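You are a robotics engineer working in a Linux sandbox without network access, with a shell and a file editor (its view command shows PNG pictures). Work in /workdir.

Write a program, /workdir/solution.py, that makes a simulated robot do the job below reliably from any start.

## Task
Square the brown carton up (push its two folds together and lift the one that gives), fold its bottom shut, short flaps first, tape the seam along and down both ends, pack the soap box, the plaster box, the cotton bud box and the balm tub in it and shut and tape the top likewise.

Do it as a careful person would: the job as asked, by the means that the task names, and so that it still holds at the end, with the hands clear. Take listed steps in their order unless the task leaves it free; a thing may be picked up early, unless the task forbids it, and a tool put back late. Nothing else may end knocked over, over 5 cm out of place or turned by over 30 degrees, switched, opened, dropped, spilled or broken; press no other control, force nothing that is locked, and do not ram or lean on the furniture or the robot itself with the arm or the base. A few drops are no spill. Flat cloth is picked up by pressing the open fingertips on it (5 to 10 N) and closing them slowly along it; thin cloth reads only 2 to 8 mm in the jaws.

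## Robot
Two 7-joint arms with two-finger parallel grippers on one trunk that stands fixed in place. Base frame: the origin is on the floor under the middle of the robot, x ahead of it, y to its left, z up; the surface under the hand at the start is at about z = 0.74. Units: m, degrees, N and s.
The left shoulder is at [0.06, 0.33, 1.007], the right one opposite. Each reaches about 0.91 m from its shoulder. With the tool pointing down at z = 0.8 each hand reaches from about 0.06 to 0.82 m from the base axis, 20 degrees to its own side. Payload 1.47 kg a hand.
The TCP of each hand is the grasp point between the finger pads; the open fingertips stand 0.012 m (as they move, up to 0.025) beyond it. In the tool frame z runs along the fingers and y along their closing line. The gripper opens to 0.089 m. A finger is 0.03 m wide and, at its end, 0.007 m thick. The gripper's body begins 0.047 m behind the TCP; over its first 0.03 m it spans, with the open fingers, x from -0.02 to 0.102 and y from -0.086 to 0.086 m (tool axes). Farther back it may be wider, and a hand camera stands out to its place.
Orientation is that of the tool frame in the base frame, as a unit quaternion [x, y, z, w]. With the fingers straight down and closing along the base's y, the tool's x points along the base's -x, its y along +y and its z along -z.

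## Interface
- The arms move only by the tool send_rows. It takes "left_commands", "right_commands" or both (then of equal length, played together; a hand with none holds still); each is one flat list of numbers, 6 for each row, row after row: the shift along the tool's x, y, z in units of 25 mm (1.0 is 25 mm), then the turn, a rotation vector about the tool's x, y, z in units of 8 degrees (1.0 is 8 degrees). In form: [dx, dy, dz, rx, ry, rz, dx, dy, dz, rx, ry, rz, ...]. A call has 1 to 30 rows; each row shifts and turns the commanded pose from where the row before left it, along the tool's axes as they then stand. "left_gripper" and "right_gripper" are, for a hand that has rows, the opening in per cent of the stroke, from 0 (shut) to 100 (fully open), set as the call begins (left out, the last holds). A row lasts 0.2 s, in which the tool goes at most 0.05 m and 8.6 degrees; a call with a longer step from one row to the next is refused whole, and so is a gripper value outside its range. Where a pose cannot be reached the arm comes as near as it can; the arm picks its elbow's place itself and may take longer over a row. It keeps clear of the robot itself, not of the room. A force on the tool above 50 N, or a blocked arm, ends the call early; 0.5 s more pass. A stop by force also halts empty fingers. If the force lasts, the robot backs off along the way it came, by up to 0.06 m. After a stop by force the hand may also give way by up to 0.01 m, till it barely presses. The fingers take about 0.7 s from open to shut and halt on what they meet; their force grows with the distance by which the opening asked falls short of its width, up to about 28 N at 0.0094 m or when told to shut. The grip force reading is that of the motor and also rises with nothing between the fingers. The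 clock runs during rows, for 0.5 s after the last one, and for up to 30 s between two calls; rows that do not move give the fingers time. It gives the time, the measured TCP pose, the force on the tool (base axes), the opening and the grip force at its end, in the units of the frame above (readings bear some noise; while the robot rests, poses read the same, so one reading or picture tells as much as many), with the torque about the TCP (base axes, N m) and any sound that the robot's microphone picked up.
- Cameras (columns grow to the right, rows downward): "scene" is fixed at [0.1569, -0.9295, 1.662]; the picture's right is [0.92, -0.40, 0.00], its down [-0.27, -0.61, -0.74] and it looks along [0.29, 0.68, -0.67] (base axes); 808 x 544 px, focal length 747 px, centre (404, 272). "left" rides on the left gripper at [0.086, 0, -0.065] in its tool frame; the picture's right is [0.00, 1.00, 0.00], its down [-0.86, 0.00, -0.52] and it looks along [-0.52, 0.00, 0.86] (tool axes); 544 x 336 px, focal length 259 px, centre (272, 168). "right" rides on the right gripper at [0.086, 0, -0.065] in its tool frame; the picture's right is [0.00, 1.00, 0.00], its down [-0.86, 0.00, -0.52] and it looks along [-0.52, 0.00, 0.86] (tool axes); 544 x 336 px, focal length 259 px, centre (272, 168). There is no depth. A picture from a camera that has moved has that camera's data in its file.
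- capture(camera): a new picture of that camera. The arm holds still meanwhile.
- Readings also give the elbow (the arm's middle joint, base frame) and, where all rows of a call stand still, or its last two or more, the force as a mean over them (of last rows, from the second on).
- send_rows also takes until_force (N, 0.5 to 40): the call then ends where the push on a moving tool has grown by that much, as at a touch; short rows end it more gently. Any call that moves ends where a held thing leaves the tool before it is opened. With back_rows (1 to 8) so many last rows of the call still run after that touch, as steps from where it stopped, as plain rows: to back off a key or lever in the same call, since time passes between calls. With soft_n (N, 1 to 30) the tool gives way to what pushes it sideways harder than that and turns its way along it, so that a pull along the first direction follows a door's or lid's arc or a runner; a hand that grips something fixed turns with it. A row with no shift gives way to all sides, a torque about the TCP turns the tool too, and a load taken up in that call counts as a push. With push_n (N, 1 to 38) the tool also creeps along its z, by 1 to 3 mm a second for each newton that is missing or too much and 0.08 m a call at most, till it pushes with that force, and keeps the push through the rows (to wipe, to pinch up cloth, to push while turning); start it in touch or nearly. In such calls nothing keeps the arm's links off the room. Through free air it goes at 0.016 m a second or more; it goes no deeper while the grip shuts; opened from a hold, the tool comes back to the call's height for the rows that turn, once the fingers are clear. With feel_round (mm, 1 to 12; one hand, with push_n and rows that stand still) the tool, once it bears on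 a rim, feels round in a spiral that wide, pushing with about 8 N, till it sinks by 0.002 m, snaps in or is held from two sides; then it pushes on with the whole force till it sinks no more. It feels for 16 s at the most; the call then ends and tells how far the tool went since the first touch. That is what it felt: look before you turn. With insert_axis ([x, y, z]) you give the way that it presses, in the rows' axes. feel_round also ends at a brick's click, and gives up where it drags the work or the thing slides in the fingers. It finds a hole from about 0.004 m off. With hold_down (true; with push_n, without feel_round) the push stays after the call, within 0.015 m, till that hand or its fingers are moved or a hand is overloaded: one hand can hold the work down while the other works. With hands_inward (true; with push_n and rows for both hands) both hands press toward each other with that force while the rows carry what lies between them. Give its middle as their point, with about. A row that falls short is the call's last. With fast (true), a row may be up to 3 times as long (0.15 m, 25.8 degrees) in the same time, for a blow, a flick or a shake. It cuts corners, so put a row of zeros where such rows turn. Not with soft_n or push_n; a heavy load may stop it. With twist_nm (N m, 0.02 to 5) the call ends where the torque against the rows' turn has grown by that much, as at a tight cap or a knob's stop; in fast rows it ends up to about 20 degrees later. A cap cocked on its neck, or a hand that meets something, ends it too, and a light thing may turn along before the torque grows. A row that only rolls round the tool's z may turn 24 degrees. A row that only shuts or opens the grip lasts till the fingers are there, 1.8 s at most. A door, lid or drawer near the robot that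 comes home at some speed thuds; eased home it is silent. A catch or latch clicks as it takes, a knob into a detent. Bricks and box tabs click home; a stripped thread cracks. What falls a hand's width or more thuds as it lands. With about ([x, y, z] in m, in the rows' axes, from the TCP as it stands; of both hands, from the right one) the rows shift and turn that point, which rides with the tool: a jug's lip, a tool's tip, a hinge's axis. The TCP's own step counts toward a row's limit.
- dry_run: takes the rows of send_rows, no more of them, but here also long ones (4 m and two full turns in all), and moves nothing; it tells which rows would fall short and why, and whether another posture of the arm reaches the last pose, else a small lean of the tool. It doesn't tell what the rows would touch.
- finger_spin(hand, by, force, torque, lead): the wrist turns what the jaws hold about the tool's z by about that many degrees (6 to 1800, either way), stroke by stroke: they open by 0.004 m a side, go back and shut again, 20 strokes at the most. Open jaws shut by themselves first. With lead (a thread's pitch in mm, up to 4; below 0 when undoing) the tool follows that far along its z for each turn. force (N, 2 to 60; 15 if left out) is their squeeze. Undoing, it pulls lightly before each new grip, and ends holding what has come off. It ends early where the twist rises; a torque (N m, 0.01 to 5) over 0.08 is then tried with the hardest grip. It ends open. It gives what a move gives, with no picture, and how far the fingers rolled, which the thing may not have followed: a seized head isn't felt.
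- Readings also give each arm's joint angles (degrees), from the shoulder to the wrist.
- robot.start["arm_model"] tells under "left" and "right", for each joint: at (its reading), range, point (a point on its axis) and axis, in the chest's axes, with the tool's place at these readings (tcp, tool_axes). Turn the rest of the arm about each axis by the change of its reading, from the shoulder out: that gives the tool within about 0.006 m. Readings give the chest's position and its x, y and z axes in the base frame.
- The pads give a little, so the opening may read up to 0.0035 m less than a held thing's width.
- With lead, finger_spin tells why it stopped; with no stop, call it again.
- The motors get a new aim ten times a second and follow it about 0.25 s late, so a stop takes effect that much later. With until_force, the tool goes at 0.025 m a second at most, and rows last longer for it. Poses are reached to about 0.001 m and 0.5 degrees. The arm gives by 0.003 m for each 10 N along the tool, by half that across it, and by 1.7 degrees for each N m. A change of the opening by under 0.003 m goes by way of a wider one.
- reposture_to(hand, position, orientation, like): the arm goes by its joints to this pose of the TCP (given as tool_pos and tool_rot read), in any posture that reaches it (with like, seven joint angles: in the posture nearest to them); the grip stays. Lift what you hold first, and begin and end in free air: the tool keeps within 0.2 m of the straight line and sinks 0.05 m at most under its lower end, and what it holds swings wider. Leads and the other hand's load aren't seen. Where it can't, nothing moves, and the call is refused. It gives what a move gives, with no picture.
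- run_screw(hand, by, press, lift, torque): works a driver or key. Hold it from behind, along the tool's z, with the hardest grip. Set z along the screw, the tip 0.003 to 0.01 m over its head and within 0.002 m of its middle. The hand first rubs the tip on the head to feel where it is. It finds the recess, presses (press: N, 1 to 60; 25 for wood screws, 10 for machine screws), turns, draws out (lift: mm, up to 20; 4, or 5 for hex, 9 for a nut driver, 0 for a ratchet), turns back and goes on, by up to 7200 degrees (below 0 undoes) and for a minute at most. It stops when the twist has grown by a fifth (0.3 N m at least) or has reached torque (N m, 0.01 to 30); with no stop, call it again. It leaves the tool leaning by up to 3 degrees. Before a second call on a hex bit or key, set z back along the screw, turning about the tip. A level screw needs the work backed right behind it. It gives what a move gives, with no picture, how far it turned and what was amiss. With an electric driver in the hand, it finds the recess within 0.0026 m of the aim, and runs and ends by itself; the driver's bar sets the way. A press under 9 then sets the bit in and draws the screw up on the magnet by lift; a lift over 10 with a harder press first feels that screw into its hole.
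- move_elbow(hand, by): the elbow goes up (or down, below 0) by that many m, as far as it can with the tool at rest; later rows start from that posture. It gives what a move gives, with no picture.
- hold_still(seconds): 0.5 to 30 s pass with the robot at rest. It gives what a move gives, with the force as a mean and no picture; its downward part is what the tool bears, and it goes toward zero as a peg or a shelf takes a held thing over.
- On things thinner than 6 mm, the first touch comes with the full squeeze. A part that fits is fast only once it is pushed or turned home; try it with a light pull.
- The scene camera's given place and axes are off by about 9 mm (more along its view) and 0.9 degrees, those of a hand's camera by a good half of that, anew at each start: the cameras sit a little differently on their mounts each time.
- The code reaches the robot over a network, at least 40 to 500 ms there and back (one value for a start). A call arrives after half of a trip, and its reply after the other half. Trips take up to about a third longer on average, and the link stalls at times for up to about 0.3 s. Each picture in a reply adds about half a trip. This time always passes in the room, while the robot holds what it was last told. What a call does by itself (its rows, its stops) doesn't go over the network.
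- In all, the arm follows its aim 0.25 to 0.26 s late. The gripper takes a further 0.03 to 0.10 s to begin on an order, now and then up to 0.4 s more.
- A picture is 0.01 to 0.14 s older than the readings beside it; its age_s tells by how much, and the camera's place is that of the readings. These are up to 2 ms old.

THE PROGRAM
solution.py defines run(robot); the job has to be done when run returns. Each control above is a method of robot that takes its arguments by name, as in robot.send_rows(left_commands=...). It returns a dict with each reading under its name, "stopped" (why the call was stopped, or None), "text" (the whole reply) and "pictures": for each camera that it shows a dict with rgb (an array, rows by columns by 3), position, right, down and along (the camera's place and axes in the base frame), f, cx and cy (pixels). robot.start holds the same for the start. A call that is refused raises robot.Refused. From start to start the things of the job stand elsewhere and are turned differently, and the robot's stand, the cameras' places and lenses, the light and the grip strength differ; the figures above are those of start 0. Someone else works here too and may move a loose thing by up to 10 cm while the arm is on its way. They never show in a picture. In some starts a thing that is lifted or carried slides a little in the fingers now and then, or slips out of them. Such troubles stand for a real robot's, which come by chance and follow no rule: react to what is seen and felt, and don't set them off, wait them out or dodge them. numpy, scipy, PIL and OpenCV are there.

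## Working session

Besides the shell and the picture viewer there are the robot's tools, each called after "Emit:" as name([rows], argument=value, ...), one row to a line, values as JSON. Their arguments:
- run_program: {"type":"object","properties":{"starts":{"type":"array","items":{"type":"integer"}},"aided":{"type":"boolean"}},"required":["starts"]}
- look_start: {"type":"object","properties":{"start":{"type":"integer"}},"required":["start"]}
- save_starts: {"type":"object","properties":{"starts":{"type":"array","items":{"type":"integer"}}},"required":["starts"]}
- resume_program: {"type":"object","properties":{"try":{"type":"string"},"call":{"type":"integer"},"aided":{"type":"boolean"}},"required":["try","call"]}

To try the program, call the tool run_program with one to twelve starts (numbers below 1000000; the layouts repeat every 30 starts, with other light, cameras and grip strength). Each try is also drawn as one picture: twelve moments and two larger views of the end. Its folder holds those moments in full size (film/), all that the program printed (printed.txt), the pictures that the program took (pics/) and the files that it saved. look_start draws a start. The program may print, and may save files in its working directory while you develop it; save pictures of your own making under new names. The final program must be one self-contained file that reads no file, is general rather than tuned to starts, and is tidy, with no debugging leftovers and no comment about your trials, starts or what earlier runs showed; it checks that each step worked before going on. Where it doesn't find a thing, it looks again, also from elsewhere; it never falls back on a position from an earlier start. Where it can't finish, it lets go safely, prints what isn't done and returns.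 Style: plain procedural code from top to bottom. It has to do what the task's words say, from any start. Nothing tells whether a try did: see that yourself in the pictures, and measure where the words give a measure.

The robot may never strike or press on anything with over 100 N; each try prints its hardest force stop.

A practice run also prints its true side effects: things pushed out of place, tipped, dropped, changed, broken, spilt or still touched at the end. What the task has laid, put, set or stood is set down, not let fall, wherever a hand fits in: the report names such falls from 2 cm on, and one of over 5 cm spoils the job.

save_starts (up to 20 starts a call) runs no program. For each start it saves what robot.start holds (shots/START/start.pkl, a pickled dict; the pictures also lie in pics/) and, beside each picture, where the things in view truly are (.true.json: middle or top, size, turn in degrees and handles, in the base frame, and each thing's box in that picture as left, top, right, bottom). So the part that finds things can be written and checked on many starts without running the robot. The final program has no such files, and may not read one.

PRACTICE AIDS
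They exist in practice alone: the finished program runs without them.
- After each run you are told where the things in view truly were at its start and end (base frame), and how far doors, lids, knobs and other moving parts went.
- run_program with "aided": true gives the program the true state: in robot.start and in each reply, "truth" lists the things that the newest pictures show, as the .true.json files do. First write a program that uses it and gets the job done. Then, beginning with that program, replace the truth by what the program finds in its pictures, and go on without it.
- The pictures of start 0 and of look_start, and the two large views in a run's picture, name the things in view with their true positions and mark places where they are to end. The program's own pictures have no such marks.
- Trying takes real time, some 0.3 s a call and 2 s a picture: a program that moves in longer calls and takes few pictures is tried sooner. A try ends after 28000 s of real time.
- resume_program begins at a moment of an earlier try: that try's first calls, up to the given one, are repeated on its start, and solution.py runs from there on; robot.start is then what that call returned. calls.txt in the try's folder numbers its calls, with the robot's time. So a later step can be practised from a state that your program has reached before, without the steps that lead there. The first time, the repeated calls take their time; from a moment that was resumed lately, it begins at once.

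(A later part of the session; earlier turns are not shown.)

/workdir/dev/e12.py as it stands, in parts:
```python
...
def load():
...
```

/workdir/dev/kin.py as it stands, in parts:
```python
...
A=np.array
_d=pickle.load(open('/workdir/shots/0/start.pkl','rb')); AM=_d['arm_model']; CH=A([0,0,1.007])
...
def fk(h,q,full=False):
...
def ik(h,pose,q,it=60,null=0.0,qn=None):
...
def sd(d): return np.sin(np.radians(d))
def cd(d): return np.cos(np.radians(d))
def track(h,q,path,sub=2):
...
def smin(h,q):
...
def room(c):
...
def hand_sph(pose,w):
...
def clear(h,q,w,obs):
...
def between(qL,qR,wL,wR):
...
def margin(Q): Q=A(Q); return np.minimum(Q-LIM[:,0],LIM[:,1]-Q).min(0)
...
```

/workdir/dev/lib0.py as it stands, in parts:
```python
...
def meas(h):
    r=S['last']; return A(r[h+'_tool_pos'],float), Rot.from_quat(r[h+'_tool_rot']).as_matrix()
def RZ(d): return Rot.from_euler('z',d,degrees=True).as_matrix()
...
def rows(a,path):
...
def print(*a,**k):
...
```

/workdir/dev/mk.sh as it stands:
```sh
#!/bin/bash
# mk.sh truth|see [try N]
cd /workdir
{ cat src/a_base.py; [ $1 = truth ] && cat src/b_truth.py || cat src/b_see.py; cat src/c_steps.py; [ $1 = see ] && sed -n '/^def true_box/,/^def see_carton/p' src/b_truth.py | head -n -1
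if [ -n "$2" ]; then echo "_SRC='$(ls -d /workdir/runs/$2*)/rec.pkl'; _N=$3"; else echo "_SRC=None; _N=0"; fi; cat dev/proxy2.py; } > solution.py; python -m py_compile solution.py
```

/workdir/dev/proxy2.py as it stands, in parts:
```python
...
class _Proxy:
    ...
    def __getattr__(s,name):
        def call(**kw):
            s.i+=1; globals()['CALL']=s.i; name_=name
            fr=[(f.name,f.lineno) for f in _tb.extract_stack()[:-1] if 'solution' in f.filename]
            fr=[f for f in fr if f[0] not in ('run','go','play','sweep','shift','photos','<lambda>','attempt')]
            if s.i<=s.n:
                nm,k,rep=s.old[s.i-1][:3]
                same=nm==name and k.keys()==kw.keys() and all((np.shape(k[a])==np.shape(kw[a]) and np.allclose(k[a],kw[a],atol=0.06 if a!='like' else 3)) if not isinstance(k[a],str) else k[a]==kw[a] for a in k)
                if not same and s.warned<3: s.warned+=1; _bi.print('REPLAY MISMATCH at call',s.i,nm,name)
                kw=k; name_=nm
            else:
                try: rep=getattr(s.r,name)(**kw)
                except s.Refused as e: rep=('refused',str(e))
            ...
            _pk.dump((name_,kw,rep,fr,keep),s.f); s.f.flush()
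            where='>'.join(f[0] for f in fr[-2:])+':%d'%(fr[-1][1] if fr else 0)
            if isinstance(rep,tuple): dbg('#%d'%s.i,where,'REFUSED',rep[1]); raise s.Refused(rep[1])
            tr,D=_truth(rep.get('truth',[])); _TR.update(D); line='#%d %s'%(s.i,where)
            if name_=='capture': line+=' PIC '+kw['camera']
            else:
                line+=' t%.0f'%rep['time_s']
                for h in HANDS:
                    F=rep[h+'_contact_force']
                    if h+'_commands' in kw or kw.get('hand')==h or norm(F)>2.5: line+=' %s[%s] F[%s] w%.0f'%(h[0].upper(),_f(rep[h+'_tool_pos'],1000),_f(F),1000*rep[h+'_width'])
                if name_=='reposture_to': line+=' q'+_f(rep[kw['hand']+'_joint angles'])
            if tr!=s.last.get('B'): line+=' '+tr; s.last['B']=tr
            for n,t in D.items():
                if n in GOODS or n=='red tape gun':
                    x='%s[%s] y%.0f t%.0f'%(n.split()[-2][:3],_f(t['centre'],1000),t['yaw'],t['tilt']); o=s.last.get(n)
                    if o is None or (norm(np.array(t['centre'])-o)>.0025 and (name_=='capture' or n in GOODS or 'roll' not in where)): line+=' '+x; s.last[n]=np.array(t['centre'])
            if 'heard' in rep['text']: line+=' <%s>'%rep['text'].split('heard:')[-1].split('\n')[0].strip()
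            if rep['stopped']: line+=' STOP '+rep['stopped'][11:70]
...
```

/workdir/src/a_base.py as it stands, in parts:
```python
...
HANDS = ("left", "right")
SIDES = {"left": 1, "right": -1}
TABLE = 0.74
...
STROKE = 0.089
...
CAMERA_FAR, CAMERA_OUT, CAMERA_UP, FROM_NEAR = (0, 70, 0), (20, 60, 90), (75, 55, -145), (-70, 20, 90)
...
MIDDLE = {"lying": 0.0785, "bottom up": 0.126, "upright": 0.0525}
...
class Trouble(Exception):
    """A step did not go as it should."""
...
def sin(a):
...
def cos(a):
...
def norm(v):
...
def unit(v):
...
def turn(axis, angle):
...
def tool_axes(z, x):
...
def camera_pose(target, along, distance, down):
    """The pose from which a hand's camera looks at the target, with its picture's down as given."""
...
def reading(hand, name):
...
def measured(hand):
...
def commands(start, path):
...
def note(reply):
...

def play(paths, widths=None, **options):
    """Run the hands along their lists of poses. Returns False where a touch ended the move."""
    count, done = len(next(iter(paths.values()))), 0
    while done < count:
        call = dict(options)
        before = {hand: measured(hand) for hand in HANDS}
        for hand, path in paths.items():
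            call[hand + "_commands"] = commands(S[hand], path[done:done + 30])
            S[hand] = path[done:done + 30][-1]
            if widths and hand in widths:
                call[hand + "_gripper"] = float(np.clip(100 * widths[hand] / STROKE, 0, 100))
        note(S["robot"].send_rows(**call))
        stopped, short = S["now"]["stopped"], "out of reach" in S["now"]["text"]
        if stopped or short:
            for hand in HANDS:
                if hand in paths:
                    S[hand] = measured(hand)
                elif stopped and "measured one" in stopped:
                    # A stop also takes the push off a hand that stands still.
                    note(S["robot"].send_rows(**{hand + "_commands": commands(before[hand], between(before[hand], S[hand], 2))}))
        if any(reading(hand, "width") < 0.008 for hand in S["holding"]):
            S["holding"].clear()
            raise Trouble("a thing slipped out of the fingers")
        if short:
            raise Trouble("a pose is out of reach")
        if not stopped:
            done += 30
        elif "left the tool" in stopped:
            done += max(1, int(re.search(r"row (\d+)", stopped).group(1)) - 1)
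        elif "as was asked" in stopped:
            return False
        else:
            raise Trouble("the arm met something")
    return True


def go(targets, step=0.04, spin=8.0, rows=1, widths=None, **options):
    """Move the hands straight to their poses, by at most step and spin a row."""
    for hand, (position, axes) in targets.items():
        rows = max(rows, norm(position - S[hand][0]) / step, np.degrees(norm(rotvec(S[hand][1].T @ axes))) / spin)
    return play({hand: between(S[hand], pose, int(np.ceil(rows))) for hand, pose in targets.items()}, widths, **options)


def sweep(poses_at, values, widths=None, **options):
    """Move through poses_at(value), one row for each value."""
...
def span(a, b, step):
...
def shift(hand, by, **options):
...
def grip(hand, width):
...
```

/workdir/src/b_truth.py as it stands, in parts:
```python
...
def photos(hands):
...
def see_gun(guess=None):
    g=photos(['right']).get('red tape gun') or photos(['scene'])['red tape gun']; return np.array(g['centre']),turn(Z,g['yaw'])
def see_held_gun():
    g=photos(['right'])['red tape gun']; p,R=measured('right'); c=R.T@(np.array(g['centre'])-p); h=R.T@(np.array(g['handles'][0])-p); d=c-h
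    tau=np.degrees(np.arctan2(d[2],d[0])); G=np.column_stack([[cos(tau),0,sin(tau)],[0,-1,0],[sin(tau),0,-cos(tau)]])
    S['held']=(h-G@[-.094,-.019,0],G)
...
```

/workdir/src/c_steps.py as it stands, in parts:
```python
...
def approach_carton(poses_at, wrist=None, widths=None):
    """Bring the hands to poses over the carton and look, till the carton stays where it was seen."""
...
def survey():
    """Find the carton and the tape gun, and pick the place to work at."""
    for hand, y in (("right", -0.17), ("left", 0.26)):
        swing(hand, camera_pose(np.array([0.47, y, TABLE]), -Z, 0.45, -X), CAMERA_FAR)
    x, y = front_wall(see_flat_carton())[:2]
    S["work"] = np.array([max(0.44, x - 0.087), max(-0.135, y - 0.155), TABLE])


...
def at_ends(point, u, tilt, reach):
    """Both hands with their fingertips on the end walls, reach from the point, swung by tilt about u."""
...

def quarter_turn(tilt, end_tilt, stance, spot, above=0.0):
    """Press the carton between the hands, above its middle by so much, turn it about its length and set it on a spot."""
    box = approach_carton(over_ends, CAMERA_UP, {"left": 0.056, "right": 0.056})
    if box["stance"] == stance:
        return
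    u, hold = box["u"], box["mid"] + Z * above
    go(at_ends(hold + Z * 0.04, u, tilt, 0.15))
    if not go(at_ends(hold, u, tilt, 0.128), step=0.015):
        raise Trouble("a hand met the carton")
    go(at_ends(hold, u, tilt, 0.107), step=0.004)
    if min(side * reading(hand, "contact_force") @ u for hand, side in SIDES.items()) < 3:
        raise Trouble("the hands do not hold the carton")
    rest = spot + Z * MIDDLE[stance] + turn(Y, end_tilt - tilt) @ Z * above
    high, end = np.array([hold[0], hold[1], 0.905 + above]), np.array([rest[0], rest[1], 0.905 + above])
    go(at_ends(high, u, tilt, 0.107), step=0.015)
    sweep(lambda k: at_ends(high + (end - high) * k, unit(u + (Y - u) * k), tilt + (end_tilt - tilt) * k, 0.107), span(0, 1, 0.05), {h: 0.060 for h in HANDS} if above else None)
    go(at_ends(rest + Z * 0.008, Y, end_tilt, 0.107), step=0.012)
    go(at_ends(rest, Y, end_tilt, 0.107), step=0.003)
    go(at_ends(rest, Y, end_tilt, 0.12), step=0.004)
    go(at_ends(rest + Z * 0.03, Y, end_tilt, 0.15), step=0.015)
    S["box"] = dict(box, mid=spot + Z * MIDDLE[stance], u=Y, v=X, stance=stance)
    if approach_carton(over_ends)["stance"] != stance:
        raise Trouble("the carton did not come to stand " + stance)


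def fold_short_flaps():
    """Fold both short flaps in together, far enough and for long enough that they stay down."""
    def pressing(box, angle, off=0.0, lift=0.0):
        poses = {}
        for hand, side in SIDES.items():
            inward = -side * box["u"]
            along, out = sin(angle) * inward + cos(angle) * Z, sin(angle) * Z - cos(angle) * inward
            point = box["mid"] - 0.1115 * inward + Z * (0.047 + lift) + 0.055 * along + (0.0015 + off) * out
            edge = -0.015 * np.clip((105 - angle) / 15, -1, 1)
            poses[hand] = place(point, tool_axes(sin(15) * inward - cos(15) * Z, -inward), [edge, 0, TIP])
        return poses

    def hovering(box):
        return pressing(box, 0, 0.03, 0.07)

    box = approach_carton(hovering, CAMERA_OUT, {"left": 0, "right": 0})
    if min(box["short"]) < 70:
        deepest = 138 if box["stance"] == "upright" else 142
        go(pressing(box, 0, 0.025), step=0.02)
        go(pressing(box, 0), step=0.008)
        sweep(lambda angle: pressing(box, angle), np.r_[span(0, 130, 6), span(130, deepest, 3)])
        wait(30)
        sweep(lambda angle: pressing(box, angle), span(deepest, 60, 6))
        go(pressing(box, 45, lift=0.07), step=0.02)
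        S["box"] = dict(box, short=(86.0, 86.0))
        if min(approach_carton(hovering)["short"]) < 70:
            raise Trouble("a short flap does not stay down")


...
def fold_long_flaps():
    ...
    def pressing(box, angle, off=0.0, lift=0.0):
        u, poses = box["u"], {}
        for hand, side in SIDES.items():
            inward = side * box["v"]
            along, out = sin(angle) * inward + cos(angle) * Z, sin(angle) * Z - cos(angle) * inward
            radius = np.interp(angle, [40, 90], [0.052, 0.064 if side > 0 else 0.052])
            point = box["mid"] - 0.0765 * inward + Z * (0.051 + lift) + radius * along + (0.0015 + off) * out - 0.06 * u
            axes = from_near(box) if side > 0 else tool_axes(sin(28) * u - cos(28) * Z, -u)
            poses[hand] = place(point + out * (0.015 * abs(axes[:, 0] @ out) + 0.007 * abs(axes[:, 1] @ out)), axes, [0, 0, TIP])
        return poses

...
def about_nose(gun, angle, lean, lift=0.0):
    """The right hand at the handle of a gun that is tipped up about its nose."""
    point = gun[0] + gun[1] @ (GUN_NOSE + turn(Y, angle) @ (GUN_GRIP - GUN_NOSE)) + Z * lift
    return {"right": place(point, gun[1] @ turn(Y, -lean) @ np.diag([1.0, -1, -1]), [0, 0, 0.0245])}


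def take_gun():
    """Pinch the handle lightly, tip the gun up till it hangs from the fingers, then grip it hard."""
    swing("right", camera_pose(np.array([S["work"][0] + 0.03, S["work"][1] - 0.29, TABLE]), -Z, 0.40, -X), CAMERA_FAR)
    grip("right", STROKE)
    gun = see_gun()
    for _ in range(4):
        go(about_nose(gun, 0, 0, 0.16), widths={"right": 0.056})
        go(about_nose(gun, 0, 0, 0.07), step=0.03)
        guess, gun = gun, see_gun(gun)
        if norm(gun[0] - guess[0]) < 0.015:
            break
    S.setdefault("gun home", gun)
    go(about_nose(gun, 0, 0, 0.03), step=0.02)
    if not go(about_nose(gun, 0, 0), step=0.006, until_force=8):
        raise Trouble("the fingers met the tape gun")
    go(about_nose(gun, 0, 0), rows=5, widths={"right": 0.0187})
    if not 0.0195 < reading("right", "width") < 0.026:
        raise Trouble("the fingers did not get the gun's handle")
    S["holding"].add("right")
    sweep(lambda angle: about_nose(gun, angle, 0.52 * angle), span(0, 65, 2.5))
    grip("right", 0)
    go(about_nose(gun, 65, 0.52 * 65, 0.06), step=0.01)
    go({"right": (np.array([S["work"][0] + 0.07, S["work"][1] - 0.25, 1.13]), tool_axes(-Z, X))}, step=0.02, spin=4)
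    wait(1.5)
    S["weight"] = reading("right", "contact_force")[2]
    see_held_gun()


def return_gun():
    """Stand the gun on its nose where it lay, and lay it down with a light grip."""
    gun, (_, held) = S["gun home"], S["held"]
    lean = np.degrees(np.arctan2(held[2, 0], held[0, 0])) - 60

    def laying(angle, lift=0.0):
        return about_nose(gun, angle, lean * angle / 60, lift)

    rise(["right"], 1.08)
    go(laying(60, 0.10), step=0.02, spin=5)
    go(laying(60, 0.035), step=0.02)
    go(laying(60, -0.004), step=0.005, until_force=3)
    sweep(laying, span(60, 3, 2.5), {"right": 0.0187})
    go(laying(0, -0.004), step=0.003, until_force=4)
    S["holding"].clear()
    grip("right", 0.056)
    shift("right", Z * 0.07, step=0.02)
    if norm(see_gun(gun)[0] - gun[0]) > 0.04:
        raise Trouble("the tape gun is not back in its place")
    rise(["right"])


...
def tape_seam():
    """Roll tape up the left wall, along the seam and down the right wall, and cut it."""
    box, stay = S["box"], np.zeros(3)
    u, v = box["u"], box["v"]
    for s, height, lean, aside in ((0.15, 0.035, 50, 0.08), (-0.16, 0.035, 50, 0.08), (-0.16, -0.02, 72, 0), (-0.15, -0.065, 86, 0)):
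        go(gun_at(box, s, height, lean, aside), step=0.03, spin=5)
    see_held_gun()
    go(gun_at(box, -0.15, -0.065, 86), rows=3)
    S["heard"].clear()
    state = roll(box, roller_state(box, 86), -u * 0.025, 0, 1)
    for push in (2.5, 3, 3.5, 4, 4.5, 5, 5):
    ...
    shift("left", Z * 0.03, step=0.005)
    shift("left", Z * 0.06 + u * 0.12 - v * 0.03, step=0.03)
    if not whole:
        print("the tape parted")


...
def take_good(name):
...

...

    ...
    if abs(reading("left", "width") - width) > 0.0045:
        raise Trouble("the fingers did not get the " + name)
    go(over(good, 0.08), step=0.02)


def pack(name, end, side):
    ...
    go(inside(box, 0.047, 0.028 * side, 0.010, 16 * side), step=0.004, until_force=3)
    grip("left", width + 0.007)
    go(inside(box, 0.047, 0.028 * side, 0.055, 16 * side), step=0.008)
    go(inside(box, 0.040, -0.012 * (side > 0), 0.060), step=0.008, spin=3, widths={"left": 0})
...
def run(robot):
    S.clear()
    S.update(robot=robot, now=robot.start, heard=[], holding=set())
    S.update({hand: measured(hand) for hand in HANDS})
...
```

```bash
cd /workdir; cat > dev/lay.py <<'E'
import json,glob,numpy as np
def lay(s):
    D={}
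    for f in sorted(glob.glob('/workdir/shots/%d/pics/*.true.json'%(s%30))):
        T=json.load(open(f)); k=[v for v in T.values() if isinstance(v,list) and v and isinstance(v[0],dict)]
        for t in (k[0] if k else []): D[t['name']]=t
    return D
if __name__=='__main__':
    for s in range(30):
        D=lay(s); c=D['brown carton']; g=D.get('red tape gun')
        print(s,'c',np.round(np.array(c['centre'][:2])*1000),c['yaw'],'gun',(np.round((np.array(g['centre'][:2])-c['centre'][:2])*1000),g['yaw']) if g else None,[ (n[:3],*np.round((np.array(D[n]['centre'][:2])-c['centre'][:2])*1000).astype(int).tolist()) for n in D if n in('soap box','balm tub')], D.get('soap box',{}).get('yaw'))
E
python dev/lay.py; python -c "
import sys; sys.path.insert(0,'dev')
from lay import lay
print(list(lay(0)))"
```

```text
0 c [421.  -5.] -90.0 gun None [('soa', -47, 310), ('bal', 75, 220)] -90.0
1 c [371. -55.] -90.0 gun None [('soa', 183, 326), ('bal', 71, 428)] 85.0
2 c [421. -55.] -90.0 gun None [('soa', 20, 335), ('bal', -38, 476)] 59.0
3 c [371. -55.] -90.0 gun None [('soa', 57, 411), ('bal', 171, 312)] -95.0
4 c [571. -55.] -90.0 gun None [('soa', -49, 316), ('bal', 71, 224)] -91.0
5 c [571.  -5.] -90.0 gun None [('soa', -47, 310), ('bal', 75, 220)] -90.0
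6 c [471. -55.] -90.0 gun None [('soa', -47, 310), ('bal', 75, 220)] -90.0
7 c [521. -55.] -90.0 gun None [('soa', -47, 310), ('bal', 75, 220)] -90.0
8 c [421. -55.] -90.0 gun None [('soa', -47, 310), ('bal', 75, 220)] -90.0
9 c [521. -55.] -90.0 gun None [('soa', 55, 473), ('bal', 102, 329)] -125.0
10 c [371.  -5.] -90.0 gun None [('soa', -67, 434), ('bal', 57, 346)] -89.0
11 c [521. -55.] -90.0 gun None [('soa', -47, 310), ('bal', 75, 220)] -90.0
12 c [471.  -5.] -90.0 gun None [('soa', -47, 310), ('bal', 75, 220)] -90.0
13 c [571. -55.] -90.0 gun None [('soa', -47, 310), ('bal', 75, 220)] -90.0
14 c [471. -55.] -90.0 gun None [('soa', -47, 310), ('bal', 75, 220)] -90.0
15 c [471. -55.] -90.0 gun None [('soa', -47, 310), ('bal', 75, 220)] -90.0
16 c [471. -55.] -90.0 gun None [('soa', -47, 310), ('bal', 75, 220)] -90.0
17 c [471.  45.] -90.0 gun None [('soa', -47, 310), ('bal', 75, 220)] -90.0
18 c [421. -55.] -90.0 gun None [('soa', -47, 310), ('bal', 75, 220)] -90.0
19 c [421. -55.] -90.0 gun None [('soa', -47, 310), ('bal', 75, 220)] -90.0
20 c [571. -55.] -90.0 gun (array([  10., -413.]), 6.0) [('soa', 10, 320), ('bal', 93, 447)] 3.0
21 c [471. -55.] -90.0 gun None [('soa', -53, 317), ('bal', 73, 232)] -88.0
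22 c [571.  45.] -90.0 gun None [('soa', -47, 310), ('bal', 75, 220)] -90.0
23 c [568.  -4.] -89.0 gun None [('soa', 183, 349), ('bal', 48, 418)] 99.0
24 c [471. -55.] -90.0 gun None [('soa', 211, 308), ('bal', 91, 400)] 89.0
25 c [471. -55.] -90.0 gun None [('soa', 23, 308), ('bal', -98, 400)] 89.0
26 c [371. -55.] -90.0 gun None [('soa', -49, 441), ('bal', 58, 335)] -98.0
['brown carton', 'soap box', 'brown carton inside', 'plaster box', 'cotton bud box', 'balm tub', 'brown carton left wall', 'brown carton left top flap', 'brown carton front top flap', 'brown carton back wall', 'brown carton back top flap', 'brown carton left bottom flap', 'brown carton front bottom flap', 'brown carton right wall', 'brown carton right top flap', 'brown carton back bottom flap']Traceback (most recent call last):
  File "/workdir/dev/lay.py", line 10, in <module>
    D=lay(s); c=D['brown carton']; g=D.get('red tape gun')
                ~^^^^^^^^^^^^^^^^
KeyError: 'brown carton'
```

```bash
cd /workdir; cat > dev/rec.py <<'E'
import pickle,glob,os
def load(tr):
    p='/workdir/runs/%s/rec.pkl'%tr
    f=open(p if os.path.exists(p) else glob.glob('/workdir/runs/%s*/rec.pkl'%tr)[0],'rb'); L=[]
    try:
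        while True: L.append(pickle.load(f))
    except EOFError: pass
    return L
E
cat > dev/clr.py <<'E'
# clr.py try cx cy [thr]: clearances of the arms along a recorded run
import sys; sys.path.insert(0,'/workdir/dev')
from kin import *; from rec import load
def walk(tr):
    L=load(tr); prev=L[0]
    for i,(name,kw,rep,fr,keep) in enumerate(L[1:],1):
        if name=='capture' or isinstance(rep,tuple): continue
        Q={}
        for h in ('left','right'):
            q0=A(prev[h+'_joint angles']); q1=A(rep[h+'_joint angles'])
            if name=='send_rows' and h+'_commands' in kw and np.abs(q1-q0).max()>8 and not rep['stopped']:
                p,R=fk(h,q0); path=[]
                for r in np.reshape(kw[h+'_commands'],(-1,6)):
                    p=p+R@r[:3]*.025; R=R@Rot.from_rotvec(np.radians(r[3:]*8)).as_matrix(); path.append((p,R))
                qs=A(track(h,q0,path,1)); qs=qs+np.linspace(0,1,len(qs)+1)[1:,None]*(q1-qs[-1]); qs=np.vstack([q0,qs])
                Q[h]=[qs[int(round(k*(len(qs)-1)))] for k in np.linspace(0,1,7)[1:]]
            else: Q[h]=[q0+(q1-q0)*k for k in np.linspace(0,1,7)[1:]]
        yield i,fr,Q,rep,max(np.abs(A(prev[h+'_joint angles'])-rep[h+'_joint angles']).max() for h in Q)
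        prev=rep
if __name__=='__main__':
    c=(float(sys.argv[2]),float(sys.argv[3])); thr=float(sys.argv[4]) if len(sys.argv)>4 else .02
    obs={k:v for k,v in room(c).items() if k in('cab','basket','shelf','leaflet','stand')}
    for i,fr,Q,rep,mv in walk(sys.argv[1]):
        if mv<3: continue
        m={}
        for k in range(6) if mv>8 else [5]:
            for h in Q:
                for n,d in clear(h,Q[h][k],rep[h+'_width'],obs).items(): m[h[0]+n]=min(m.get(h[0]+n,9),d)
            m['arms']=min(m.get('arms',9),between(Q['left'][k],Q['right'][k],rep['left_width'],rep['right_width']))
        bad={n:int(d*1000) for n,d in m.items() if d<thr}
        if bad: print('#%d'%i,'>'.join(f[0] for f in fr[-2:]),bad)
E
python dev/clr.py 047_start1 .371 -.055; echo; python dev/clr.py 047_start2 .371 -.055;echo; python dev/clr.py 046_start0 .371 -.005 | tail -n 22
```

```text
#79 fold_long_flaps>swing {'rshelf': -6}

#77 fold_long_flaps>swing {'rshelf': -24}
#78 fold_long_flaps>swing {'rshelf': -24}
#79 fold_long_flaps>approach_carton {'rshelf': -24}
#82 shut_and_tape>fold_long_flaps {'rshelf': -23}
#84 shut_and_tape>fold_long_flaps {'arms': 17}
#105 shut_and_tape>take_gun {'rshelf': 0}
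#108 shut_and_tape>tape_seam {'rshelf': -8}
#109 shut_and_tape>tape_seam {'rshelf': -5}
#171 shut_and_tape>return_gun {'rshelf': 17}
#195 quarter_turn {'lleaflet': 5}
#197 quarter_turn {'lleaflet': 16}

#79 fold_long_flaps>swing {'rshelf': -30}
#80 fold_long_flaps>swing {'rshelf': -30}
#81 fold_long_flaps>approach_carton {'rshelf': -29}
#84 shut_and_tape>fold_long_flaps {'rshelf': -28}
#85 shut_and_tape>fold_long_flaps {'rshelf': 18}
#86 shut_and_tape>fold_long_flaps {'arms': 15}
#91 shut_and_tape>fold_long_flaps {'arms': 11}
#107 shut_and_tape>take_gun {'rshelf': 1}
#110 shut_and_tape>tape_seam {'rshelf': -13}
#111 shut_and_tape>tape_seam {'rshelf': -15}
#199 quarter_turn {'lleaflet': 2}
#355 fold_long_flaps>swing {'rshelf': -17}
#356 fold_long_flaps>swing {'rshelf': -17}
#357 fold_long_flaps>swing {'rshelf': -17}
#358 fold_long_flaps>approach_carton {'rshelf': -12}
#363 shut_and_tape>fold_long_flaps {'arms': 15}
#366 shut_and_tape>fold_long_flaps {'arms': 19}
#367 shut_and_tape>fold_long_flaps {'arms': 17}
```

```bash
cd /workdir; cp tmp/c_047.py src/c_steps.py; cat > dev/fake.py <<'E'
# fake.py cx cy [thr]: run the steps on a kinematic stand-in, print reach and clearance trouble
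import sys,traceback; sys.path.insert(0,'/workdir/dev')
import kin as K, numpy as np
from scipy.spatial.transform import Rotation as Rot
A=np.array
G={'__name__':'sol'}; exec(compile(open('/workdir/src/a_base.py').read(),'a','exec'),G); exec(compile(open('/workdir/src/c_steps.py').read(),'c','exec'),G)
class Fake:
    class Refused(Exception): pass
    def __init__(s,c,thr):
        s.start=dict(K._d); s.q={h:A(K._d[h+'_joint angles']) for h in ('left','right')}; s.w={h:.089 for h in s.q}
        s.cmd={h:(A(K._d[h+'_tool_pos']),Rot.from_quat(K._d[h+'_tool_rot']).as_matrix()) for h in s.q}
        s.obs={k:v for k,v in K.room(c).items() if k in('cab','basket','shelf','leaflet','stand')}; s.thr=thr; s.bad={}; s.t=0; s.calls=0
    def where(s):
        fr=[f for f in traceback.extract_stack() if f.filename=='c' and f.name not in('run','<lambda>','shut_and_tape','attempt')]
        return '>'.join('%s:%d'%(f.name,f.lineno) for f in fr[:1])+' '+G['S'].get('box',{}).get('stance','')[:2]
    def check(s,hands):
        m={}
        for h in hands:
            for n,d in K.clear(h,s.q[h],s.w[h],s.obs).items(): m[h[0]+n]=d*1000-s.thr
            mg=K.margin([s.q[h]]); m[h[0]+'J%d'%(mg.argmin()+1)]=mg.min()-6
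            m[h[0]+'sing']=K.smin(h,s.q[h])*1000-45
        m['arms']=K.between(s.q['left'],s.q['right'],s.w['left'],s.w['right'])*1000-s.thr
        for n,d in m.items():
            if d<0: b=s.bad.setdefault(s.where(),{}); b[n]=min(b.get(n,99),int(d+(6 if 'J' in n else 45 if 'sing' in n else s.thr)))
    def reply(s,text=''):
        r={'stopped':None,'text':text}; s.calls+=1
        for h,side in (('left',1),('right',-1)):
            r.update({h+'_tool_pos':s.cmd[h][0],h+'_tool_rot':Rot.from_matrix(s.cmd[h][1]).as_quat(),h+'_joint angles':s.q[h],h+'_moment':np.zeros(3),
                      h+'_width':max(s.w[h],.022) if h=='right' else s.w[h]+.006,h+'_contact_force':A([0,12*side,12.])})
        return r
    def send_rows(s,**kw):
        hands=[h for h in s.q if h+'_commands' in kw]; rows={h:np.reshape(kw[h+'_commands'],(-1,6)) for h in hands}
        for h in hands:
            if h+'_gripper' in kw: s.w[h]=kw[h+'_gripper']*.00089
            assert len(rows[h])<=30 and np.linalg.norm(rows[h][:,:3],axis=1).max()<=2 and np.linalg.norm(rows[h][:,3:],axis=1).max()<=1.07,s.where()
        n=len(rows[hands[0]]); s.t+=.2*n+.5
        for i in range(n):
            for h in hands:
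                p,R=s.cmd[h]; r=rows[h][i]; s.cmd[h]=(p+R@r[:3]*.025,R@Rot.from_rotvec(np.radians(r[3:]*8)).as_matrix())
                s.q[h]=K.track(h,s.q[h],[s.cmd[h]],1)[-1]
                e=np.linalg.norm(K.fk(h,s.q[h])[0]-s.cmd[h][0])
                if e>.004: s.bad.setdefault(s.where(),{})[h[0]+'REACH']=int(e*1000)
            if i%2 or i==n-1: s.check(hands)
        return s.reply()
    def reposture_to(s,hand,position,orientation,like):
        s.cmd[hand]=(A(position),Rot.from_quat(orientation).as_matrix()); q0=s.q[hand]; q1=K.ik(hand,s.cmd[hand],like)[0]; s.t+=3
        for k in np.linspace(0,1,7)[1:]:
            s.q[hand]=q0+(q1-q0)*k; s.check([hand])
            z=K.hand_sph(K.fk(hand,s.q[hand]),s.w[hand]); z=(z[:,2]-z[:,3]).min()
            if z<.9: b=s.bad.setdefault(s.where(),{}); b[hand[0]+'lowswing']=min(b.get(hand[0]+'lowswing',9999),int(z*1000))
        return s.reply()
    def hold_still(s,seconds): s.t+=seconds; return s.reply()
def setup(c,goods=None,gun=(.06,-.41,5)):
    S=G['S']; X,Y,Z=np.eye(3); turn=G['turn']
    def see_carton(hands=None,*a,**k): return S['box']
    def see_flat(*a):
        S['box']=dict(mid=A([c[0],c[1]-.075,.745]),u=Y,v=X,angle=2.,stance='lying',short=(0,0),long=(0,0)); return S['box']
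    def see_held(*a,**k):
        tau=88; Gm=np.column_stack([[K.cd(tau),0,K.sd(tau)],[0,-1,0],[K.sd(tau),0,-K.cd(tau)]]); S['held']=(A([0,0,.0245])-Gm@G['GUN_GRIP'],Gm)
    def see_good(name,guess=None):
        i=list(G['GOODS']).index(name); o,yaw=goods or ((.015,.265),-90)
        return A([c[0]+o[0],c[1]+o[1],.76])+turn(Z,yaw+90)@[(-.06,.06)[i>1],(.045,-.045)[i%2],0],turn(Z,yaw)@Y
    last={}
    def roller_state(box,lean):
        p,R=S['right']; at=p+R@(S['held'][0]+S['held'][1]@G['ROLLER'])-box['mid']; s=-at@box['u']; h=at[2]-G['HALF_H']
        a=last.get('a',0); f=last.get('f',0)
        if a==0 and h>-.002: a=25
        if a==90 and s>.118: f=0
        return dict(s=s,height=h,aside=0,lean=lean,angle=a,force=f*(K.sd(a)*Z+K.cd(a)*box['u']))
    roll=G['roll']
    def froll(box,state,by,angle,push,lean=None):
        last.update(a=angle,f=push); return roll(box,state,by,angle,push,lean)
    def seam():
        last.clear(); seam0()
    seam0=G['tape_seam']
    G.update(see_carton=see_carton,see_flat_carton=see_flat,see_held_gun=see_held,see_good=see_good,see_packed=lambda *a:True,roller_state=roller_state,roll=froll,tape_seam=seam,
             see_gun=lambda *a,**k:(A([c[0]+gun[0],c[1]+gun[1],.769]),turn(Z,gun[2])))
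if __name__=='__main__':
    c=(float(sys.argv[1]),float(sys.argv[2])); setup(c); r=Fake(c,float(sys.argv[3]) if len(sys.argv)>3 else 15)
    try: G['run'](r)
    except Exception: print(traceback.format_exc()[-600:])
    print(c,'time %.0f calls %d'%(r.t,r.calls))
    for k,v in r.bad.items(): print('  ',k,' '.join('%s=%d'%x for x in v.items()))
E
time python dev/fake.py .371 -.055; python -c "
import sys; sys.path.insert(0,'dev'); import kin; print(kin.LIM)"
```

```text
(0.371, -0.055) time 782 calls 376
   fold_long_flaps:181 bo rshelf=-28
   fold_long_flaps:183 bo rshelf=-29
   fold_long_flaps:185 bo rshelf=-21
   fold_long_flaps:186 bo rshelf=14
   fold_long_flaps:190 bo arms=12
   fold_long_flaps:191 bo arms=14
   fold_long_flaps:192 bo arms=13
   take_gun:230 bo rshelf=0
   tape_seam:304 bo rshelf=-15
   pack:399 up lJ7=4
   pack:400 up lJ7=4
   pack:401 up lJ7=5
   fold_long_flaps:181 up rshelf=-15
   fold_long_flaps:183 up rshelf=-1
   fold_long_flaps:190 up arms=12
   fold_long_flaps:191 up arms=14
   fold_long_flaps:192 up arms=13
   take_gun:230 up rshelf=0
   tape_seam:304 up rshelf=-7
   tape_seam:347 up lsing=17
   approach_carton:8 up lREACH=21
[[-175.  175.]
 [-116.  118.]
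 [-175.  175.]
 [  -3.  181.]
 [-175.  175.]
 [ -95.  178.]
 [-175.  175.]]
real	0m19.118s
user	0m13.528s
sys	0m0.181s
```

```bash
cd /workdir; python - <<'E'
p='src/a_base.py'; s=open(p).read()
old=s[s.index("def play(paths"):s.index("def go(targets")]
new='''def play(paths, widths=None, **options):
    """Run the hands along their lists of poses. Returns False where a touch ended the move."""
    count = len(next(iter(paths.values())))
    while count:
        call = dict(options)
        before = {hand: measured(hand) for hand in HANDS}
        for hand, path in paths.items():
            call[hand + "_commands"] = commands(S[hand], path[:30])
            S[hand] = path[:30][-1]
            if widths and hand in widths:
                call[hand + "_gripper"] = float(np.clip(100 * widths[hand] / STROKE, 0, 100))
        note(S["robot"].send_rows(**call))
        stopped, short = S["now"]["stopped"], "out of reach" in S["now"]["text"]
        if stopped or short:
            for hand in HANDS:
                if hand in paths:
                    S[hand] = measured(hand)
                elif stopped and "measured one" in stopped:
                    # A stop also takes the push off a hand that stands still.
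                    note(S["robot"].send_rows(**{hand + "_commands": commands(before[hand], between(before[hand], S[hand], 2))}))
        for hand, least in list(S["holding"].items()):
            if reading(hand, "width") < least:
                del S["holding"][hand]
                raise Trouble("a thing slipped out of the %s hand" % hand)
        if short:
            raise Trouble("a pose is out of reach")
        if stopped and "as was asked" in stopped:
            return False
        if stopped and "left the tool" not in stopped:
            raise Trouble("the arm met something")
        if stopped:
            # Fingers that merely lift off a surface stop the call too: go on from where the hands are.
            row = int(re.search(r"row (\\d+)", stopped).group(1)) - 1
            paths = {hand: between(S[hand], path[min(row, count - 1)], 3) + path[row + 1:] for hand, path in paths.items()}
        else:
            paths = {hand: path[30:] for hand, path in paths.items()}
        count = len(next(iter(paths.values())))
    return True


'''
s=s.replace(old,new)
open(p,'w').write(s)

p='src/c_steps.py'; s=open(p).read()
old=s[s.index("def quarter_turn"):s.index("def fold_short_flaps")]
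new='''def quarter_turn(tilt, end_tilt, stance, spot, above=0.0):
    """Press the carton between the hands, above its middle by so much, turn it about its length and set it on a spot."""
    box = approach_carton(over_ends, CAMERA_UP, dict.fromkeys(HANDS, 0.052))
    if box["stance"] == stance:
        return
    u, hold = box["u"], box["mid"] + Z * above
    rest = spot + Z * MIDDLE[stance] + turn(Y, end_tilt - tilt) @ Z * above

    def carried(k, lift):
        point = hold + (rest - hold) * k
        point[2] = TABLE + (hold[2] - TABLE) * cos(90 * k) + (rest[2] - TABLE) * sin(90 * k) + lift
        return at_ends(point, unit(u + (Y - u) * k), tilt + (end_tilt - tilt) * k, 0.107)

    go(at_ends(hold + Z * 0.04, u, tilt, 0.15))
    go(at_ends(hold, u, tilt, 0.128), step=0.015)
    go(carried(0, 0), step=0.004)
    if min(side * reading(hand, "contact_force") @ u for hand, side in SIDES.items()) < 3:
        raise Trouble("the hands do not hold the carton")
    # The fingers open a little on the way, so that one of them may lift off the wall without ending the move.
    stations = [(0, 0.008), (0, 0.016)] + [(k, 0.016) for k in span(0, 1, 0.05)] + [(1, lift) for lift in span(0.016, 0, 0.003)]
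    sweep(lambda station: carried(*station), stations, dict.fromkeys(HANDS, 0.056))
    go(at_ends(rest, Y, end_tilt, 0.12), step=0.004, widths=dict.fromkeys(HANDS, 0.06))
    go(at_ends(rest + Z * 0.03, Y, end_tilt, 0.15), step=0.015)
    S["box"] = dict(box, mid=spot + Z * MIDDLE[stance], u=Y, v=X, stance=stance)
    if approach_carton(over_ends)["stance"] != stance:
        raise Trouble("the carton did not come to stand " + stance)


'''
s=s.replace(old,new)
s=s.replace('''    S["work"] = np.array([max(0.44, x - 0.087), max(-0.135, y - 0.155), TABLE])
''','''    S["work"] = np.array([max(0.405, x - 0.087), max(-0.135, y - 0.155), TABLE])
    S["gun"] = see_gun(None)
''')
s=s.replace('''camera_pose(np.array([S["work"][0] + 0.03, S["work"][1] - 0.29, TABLE]), -Z, 0.40, -X), CAMERA_FAR)
    grip("right", STROKE)
    gun = see_gun()''','''camera_pose(S["gun"][0] - X * 0.05, -Z, 0.36, -X), CAMERA_FAR)
    grip("right", STROKE)
    gun = see_gun(S["gun"])''')
s=s.replace('''S.setdefault("gun home", gun)''','''S["gun"] = gun''').replace('S["gun home"]','S["gun"]')
s=s.replace('S["holding"].add("right")','S["holding"]["right"] = 0.012').replace('''    S["holding"].clear()
    grip("right", 0.056)''','''    del S["holding"]["right"]
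    grip("right", 0.056)''').replace("holding=set()","holding={}")
s=s.replace('''    go({"right": (np.array([S["work"][0] + 0.07, S["work"][1] - 0.25, 1.13]), tool_axes(-Z, X))}, step=0.02, spin=4)''','''    go({"right": (np.array([S["work"][0] + 0.06, S["work"][1] - 0.28, 1.08]), tool_axes(-Z, X))}, step=0.02, spin=4)''')
s=s.replace('''        raise Trouble("the fingers did not get the " + name)
''','''        raise Trouble("the fingers did not get the " + name)
    S["holding"]["left"] = width - 0.006
''').replace('''    grip("left", width + 0.007)
''','''    del S["holding"]["left"]
    grip("left", width + 0.007)
''')
open(p,'w').write(s)

p='src/b_truth.py'; s=open(p).read()
s=s.replace("""    g=photos(['right']).get('red tape gun') or photos(['scene'])['red tape gun']; return np.array(g['centre']),turn(Z,g['yaw'])""","""    g=photos(['right']).get('red tape gun')
    if not g and guess is None: g=photos(['scene']).get('red tape gun')
    if not g: return guess or (S['work']+[.1,-.3,.029],np.eye(3))
    return np.array(g['centre']),turn(Z,g['yaw'])""")
open(p,'w').write(s)
E
(python dev/fake.py .371 -.055; python dev/fake.py .371 -.005 ) > tmp/f1 & (python dev/fake.py .571 -.055; python dev/fake.py .571 .045) > tmp/f2; wait; cat tmp/f1 tmp/f2
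```

```text
(0.371, -0.055) time 779 calls 369
   fold_long_flaps:185 bo rshelf=6
   fold_long_flaps:187 bo rshelf=5
   fold_long_flaps:189 bo rshelf=8
   fold_long_flaps:194 bo arms=12
   fold_long_flaps:195 bo arms=14
   fold_long_flaps:196 bo arms=13
   tape_seam:308 bo rshelf=0
   tape_seam:312 bo rsing=44
   tape_seam:316 bo rsing=40
   tape_seam:321 bo rsing=42
   tape_seam:323 bo rsing=38
   pack:403 up lJ7=2
   pack:404 up lJ7=-1
   pack:406 up lJ7=-1
   pack:407 up lJ7=0
   fold_long_flaps:185 up rshelf=11
   fold_long_flaps:194 up arms=12
   fold_long_flaps:195 up arms=14
   fold_long_flaps:196 up arms=13
   tape_seam:351 up lsing=26
(0.371, -0.005) time 782 calls 370
   fold_long_flaps:185 bo rshelf=6
   fold_long_flaps:187 bo rshelf=5
   fold_long_flaps:189 bo rshelf=8
   fold_long_flaps:194 bo arms=12
   fold_long_flaps:195 bo arms=14
   fold_long_flaps:196 bo arms=13
   tape_seam:308 bo rshelf=0
   pack:403 up lJ7=2
   pack:404 up lJ7=-1
   pack:406 up lJ7=-1
   pack:407 up lJ7=0
   fold_long_flaps:185 up rshelf=11
   fold_long_flaps:194 up arms=12
   fold_long_flaps:195 up arms=14
   fold_long_flaps:196 up arms=13
   tape_seam:351 up lsing=26
(0.571, -0.055) time 777 calls 368
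   fold_long_flaps:194 bo arms=12
   fold_long_flaps:195 bo arms=14
   fold_long_flaps:196 bo arms=13
   fold_long_flaps:194 up arms=12
   fold_long_flaps:195 up arms=14
   fold_long_flaps:196 up arms=13
   tape_seam:351 up lsing=20
   approach_carton:8 up lREACH=10
   approach_carton:10 up lsing=5
(0.571, 0.045) time 777 calls 368
   fold_long_flaps:194 bo arms=12
   fold_long_flaps:195 bo arms=14
   fold_long_flaps:196 bo arms=13
   tape_seam:351 bo lsing=44
   fold_long_flaps:194 up arms=12
   fold_long_flaps:195 up arms=14
   fold_long_flaps:196 up arms=13
   tape_seam:351 up lsing=20
   approach_carton:8 up lREACH=10
   approach_carton:10 up lsing=5
```

```bash
cd /workdir; python - <<'E'
p='src/c_steps.py'; s=open(p).read()
s=s.replace("(0.0015 + off) * out - 0.06 * u\n","(0.0015 + off) * out\n            point -= u * (0.06 if side > 0 else 0.078)\n")
s=s.replace("tool_axes(sin(28) * u - cos(28) * Z, -u)","tool_axes(sin(28) * u - cos(28) * Z + sin(8) * box[\"v\"], -u)")
s=s.replace("((0.15, 0.035, 50, 0.08), (-0.16","((0.15, 0.03, 40, 0.07), (0.03, 0.035, 42, 0.08), (-0.16")
s=s.replace('''    shift("left", Z * 0.06 + u * 0.12 - v * 0.03, step=0.03)
''','''    go({"left": (box["mid"] * [1, 1, 0] + u * 0.14 + Z * 1.02, tool_axes(-Z, S["left"][1][:, 0]))}, step=0.02, spin=6)
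''')
open(p,'w').write(s)
E
(python dev/fake.py .371 -.055 20; python dev/fake.py .421 .045 20) > tmp/f1 & (python dev/fake.py .571 -.055 20; python dev/fake.py .571 .045 20) > tmp/f2; wait; cat tmp/f1 tmp/f2
```

```text
(0.371, -0.055) time 776 calls 368
   fold_long_flaps:192 bo arms=13
   fold_long_flaps:195 bo arms=18
   fold_long_flaps:196 bo arms=11
   fold_long_flaps:197 bo arms=13
   tape_seam:309 bo rshelf=12
   tape_seam:313 bo rsing=41
   tape_seam:317 bo rsing=38
   tape_seam:322 bo rsing=40
   tape_seam:324 bo rsing=35
   pack:404 up lJ7=2
   pack:405 up lJ7=-1
   pack:407 up lJ7=-1
   pack:408 up lJ7=0
   fold_long_flaps:192 up arms=13
   fold_long_flaps:195 up arms=18
   fold_long_flaps:196 up arms=11
   fold_long_flaps:197 up arms=13
(0.421, 0.045) time 779 calls 369
   fold_long_flaps:192 bo arms=13
   fold_long_flaps:195 bo arms=18
   fold_long_flaps:196 bo arms=11
   fold_long_flaps:197 bo arms=13
   pack:404 up lJ7=3
   pack:405 up lJ7=0
   pack:407 up lJ7=0
   pack:408 up lJ7=0
   fold_long_flaps:192 up arms=13
   fold_long_flaps:195 up arms=18
   fold_long_flaps:196 up arms=11
   fold_long_flaps:197 up arms=13
(0.571, -0.055) time 771 calls 366
   fold_long_flaps:192 bo arms=13
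   fold_long_flaps:195 bo arms=18
   fold_long_flaps:196 bo arms=11
   fold_long_flaps:197 bo arms=13
   fold_long_flaps:192 up arms=13
   fold_long_flaps:195 up arms=18
   fold_long_flaps:196 up arms=11
   fold_long_flaps:197 up arms=13
   tape_seam:352 up lREACH=6
(0.571, 0.045) time 770 calls 366
   fold_long_flaps:192 bo arms=13
   fold_long_flaps:195 bo arms=18
   fold_long_flaps:196 bo arms=11
   fold_long_flaps:197 bo arms=13
   fold_long_flaps:192 up arms=13
   fold_long_flaps:195 up arms=18
   fold_long_flaps:196 up arms=11
   fold_long_flaps:197 up arms=13
   tape_seam:352 up lREACH=6
```

```bash
cd /workdir; sed -n 346,356p src/c_steps.py; python - <<'E'
p='src/c_steps.py'; s=open(p).read()
s=s.replace('''    go({"left": (box["mid"] * [1, 1, 0] + u * 0.14 + Z * 1.02, tool_axes(-Z, S["left"][1][:, 0]))}, step=0.02, spin=6)
''','''    upright = tool_axes(-Z, S["left"][1][:, 0])
    go({"left": (S["left"][0] + Z * 0.05, upright)}, step=0.02, spin=6)
    go({"left": (box["mid"] * [1, 1, 0] + u * 0.14 + Z * 1.02, upright)}, step=0.03)
''')
open(p,'w').write(s)
E
(python dev/fake.py .371 -.055 12) > tmp/f1 & (python dev/fake.py .571 -.055 12) > tmp/f2; wait; cat tmp/f1 tmp/f2
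```

```text
            state = roll(box, state, stay, 180, 5, lean)
    roll(box, state, stay, 180, 0)
    shift("right", -u * 0.03, step=0.005)
    go(gun_at(box, 0.20, 0.0, 60), step=0.015, spin=4)
    see_held_gun()
    shift("left", Z * 0.03, step=0.005)
    go({"left": (box["mid"] * [1, 1, 0] + u * 0.14 + Z * 1.02, tool_axes(-Z, S["left"][1][:, 0]))}, step=0.02, spin=6)
    if not whole:
        print("the tape parted")


(0.371, -0.055) time 778 calls 370
   fold_long_flaps:196 bo arms=11
   tape_seam:313 bo rsing=41
   tape_seam:317 bo rsing=38
   tape_seam:322 bo rsing=40
   tape_seam:324 bo rsing=35
   pack:406 up lJ7=2
   pack:407 up lJ7=-1
   pack:409 up lJ7=-1
   pack:410 up lJ7=0
   fold_long_flaps:196 up arms=11
(0.571, -0.055) time 773 calls 368
   fold_long_flaps:196 bo arms=11
   fold_long_flaps:196 up arms=11
```

```bash
cd /workdir; dev/mk.sh truth
```

```text
(no output)
```

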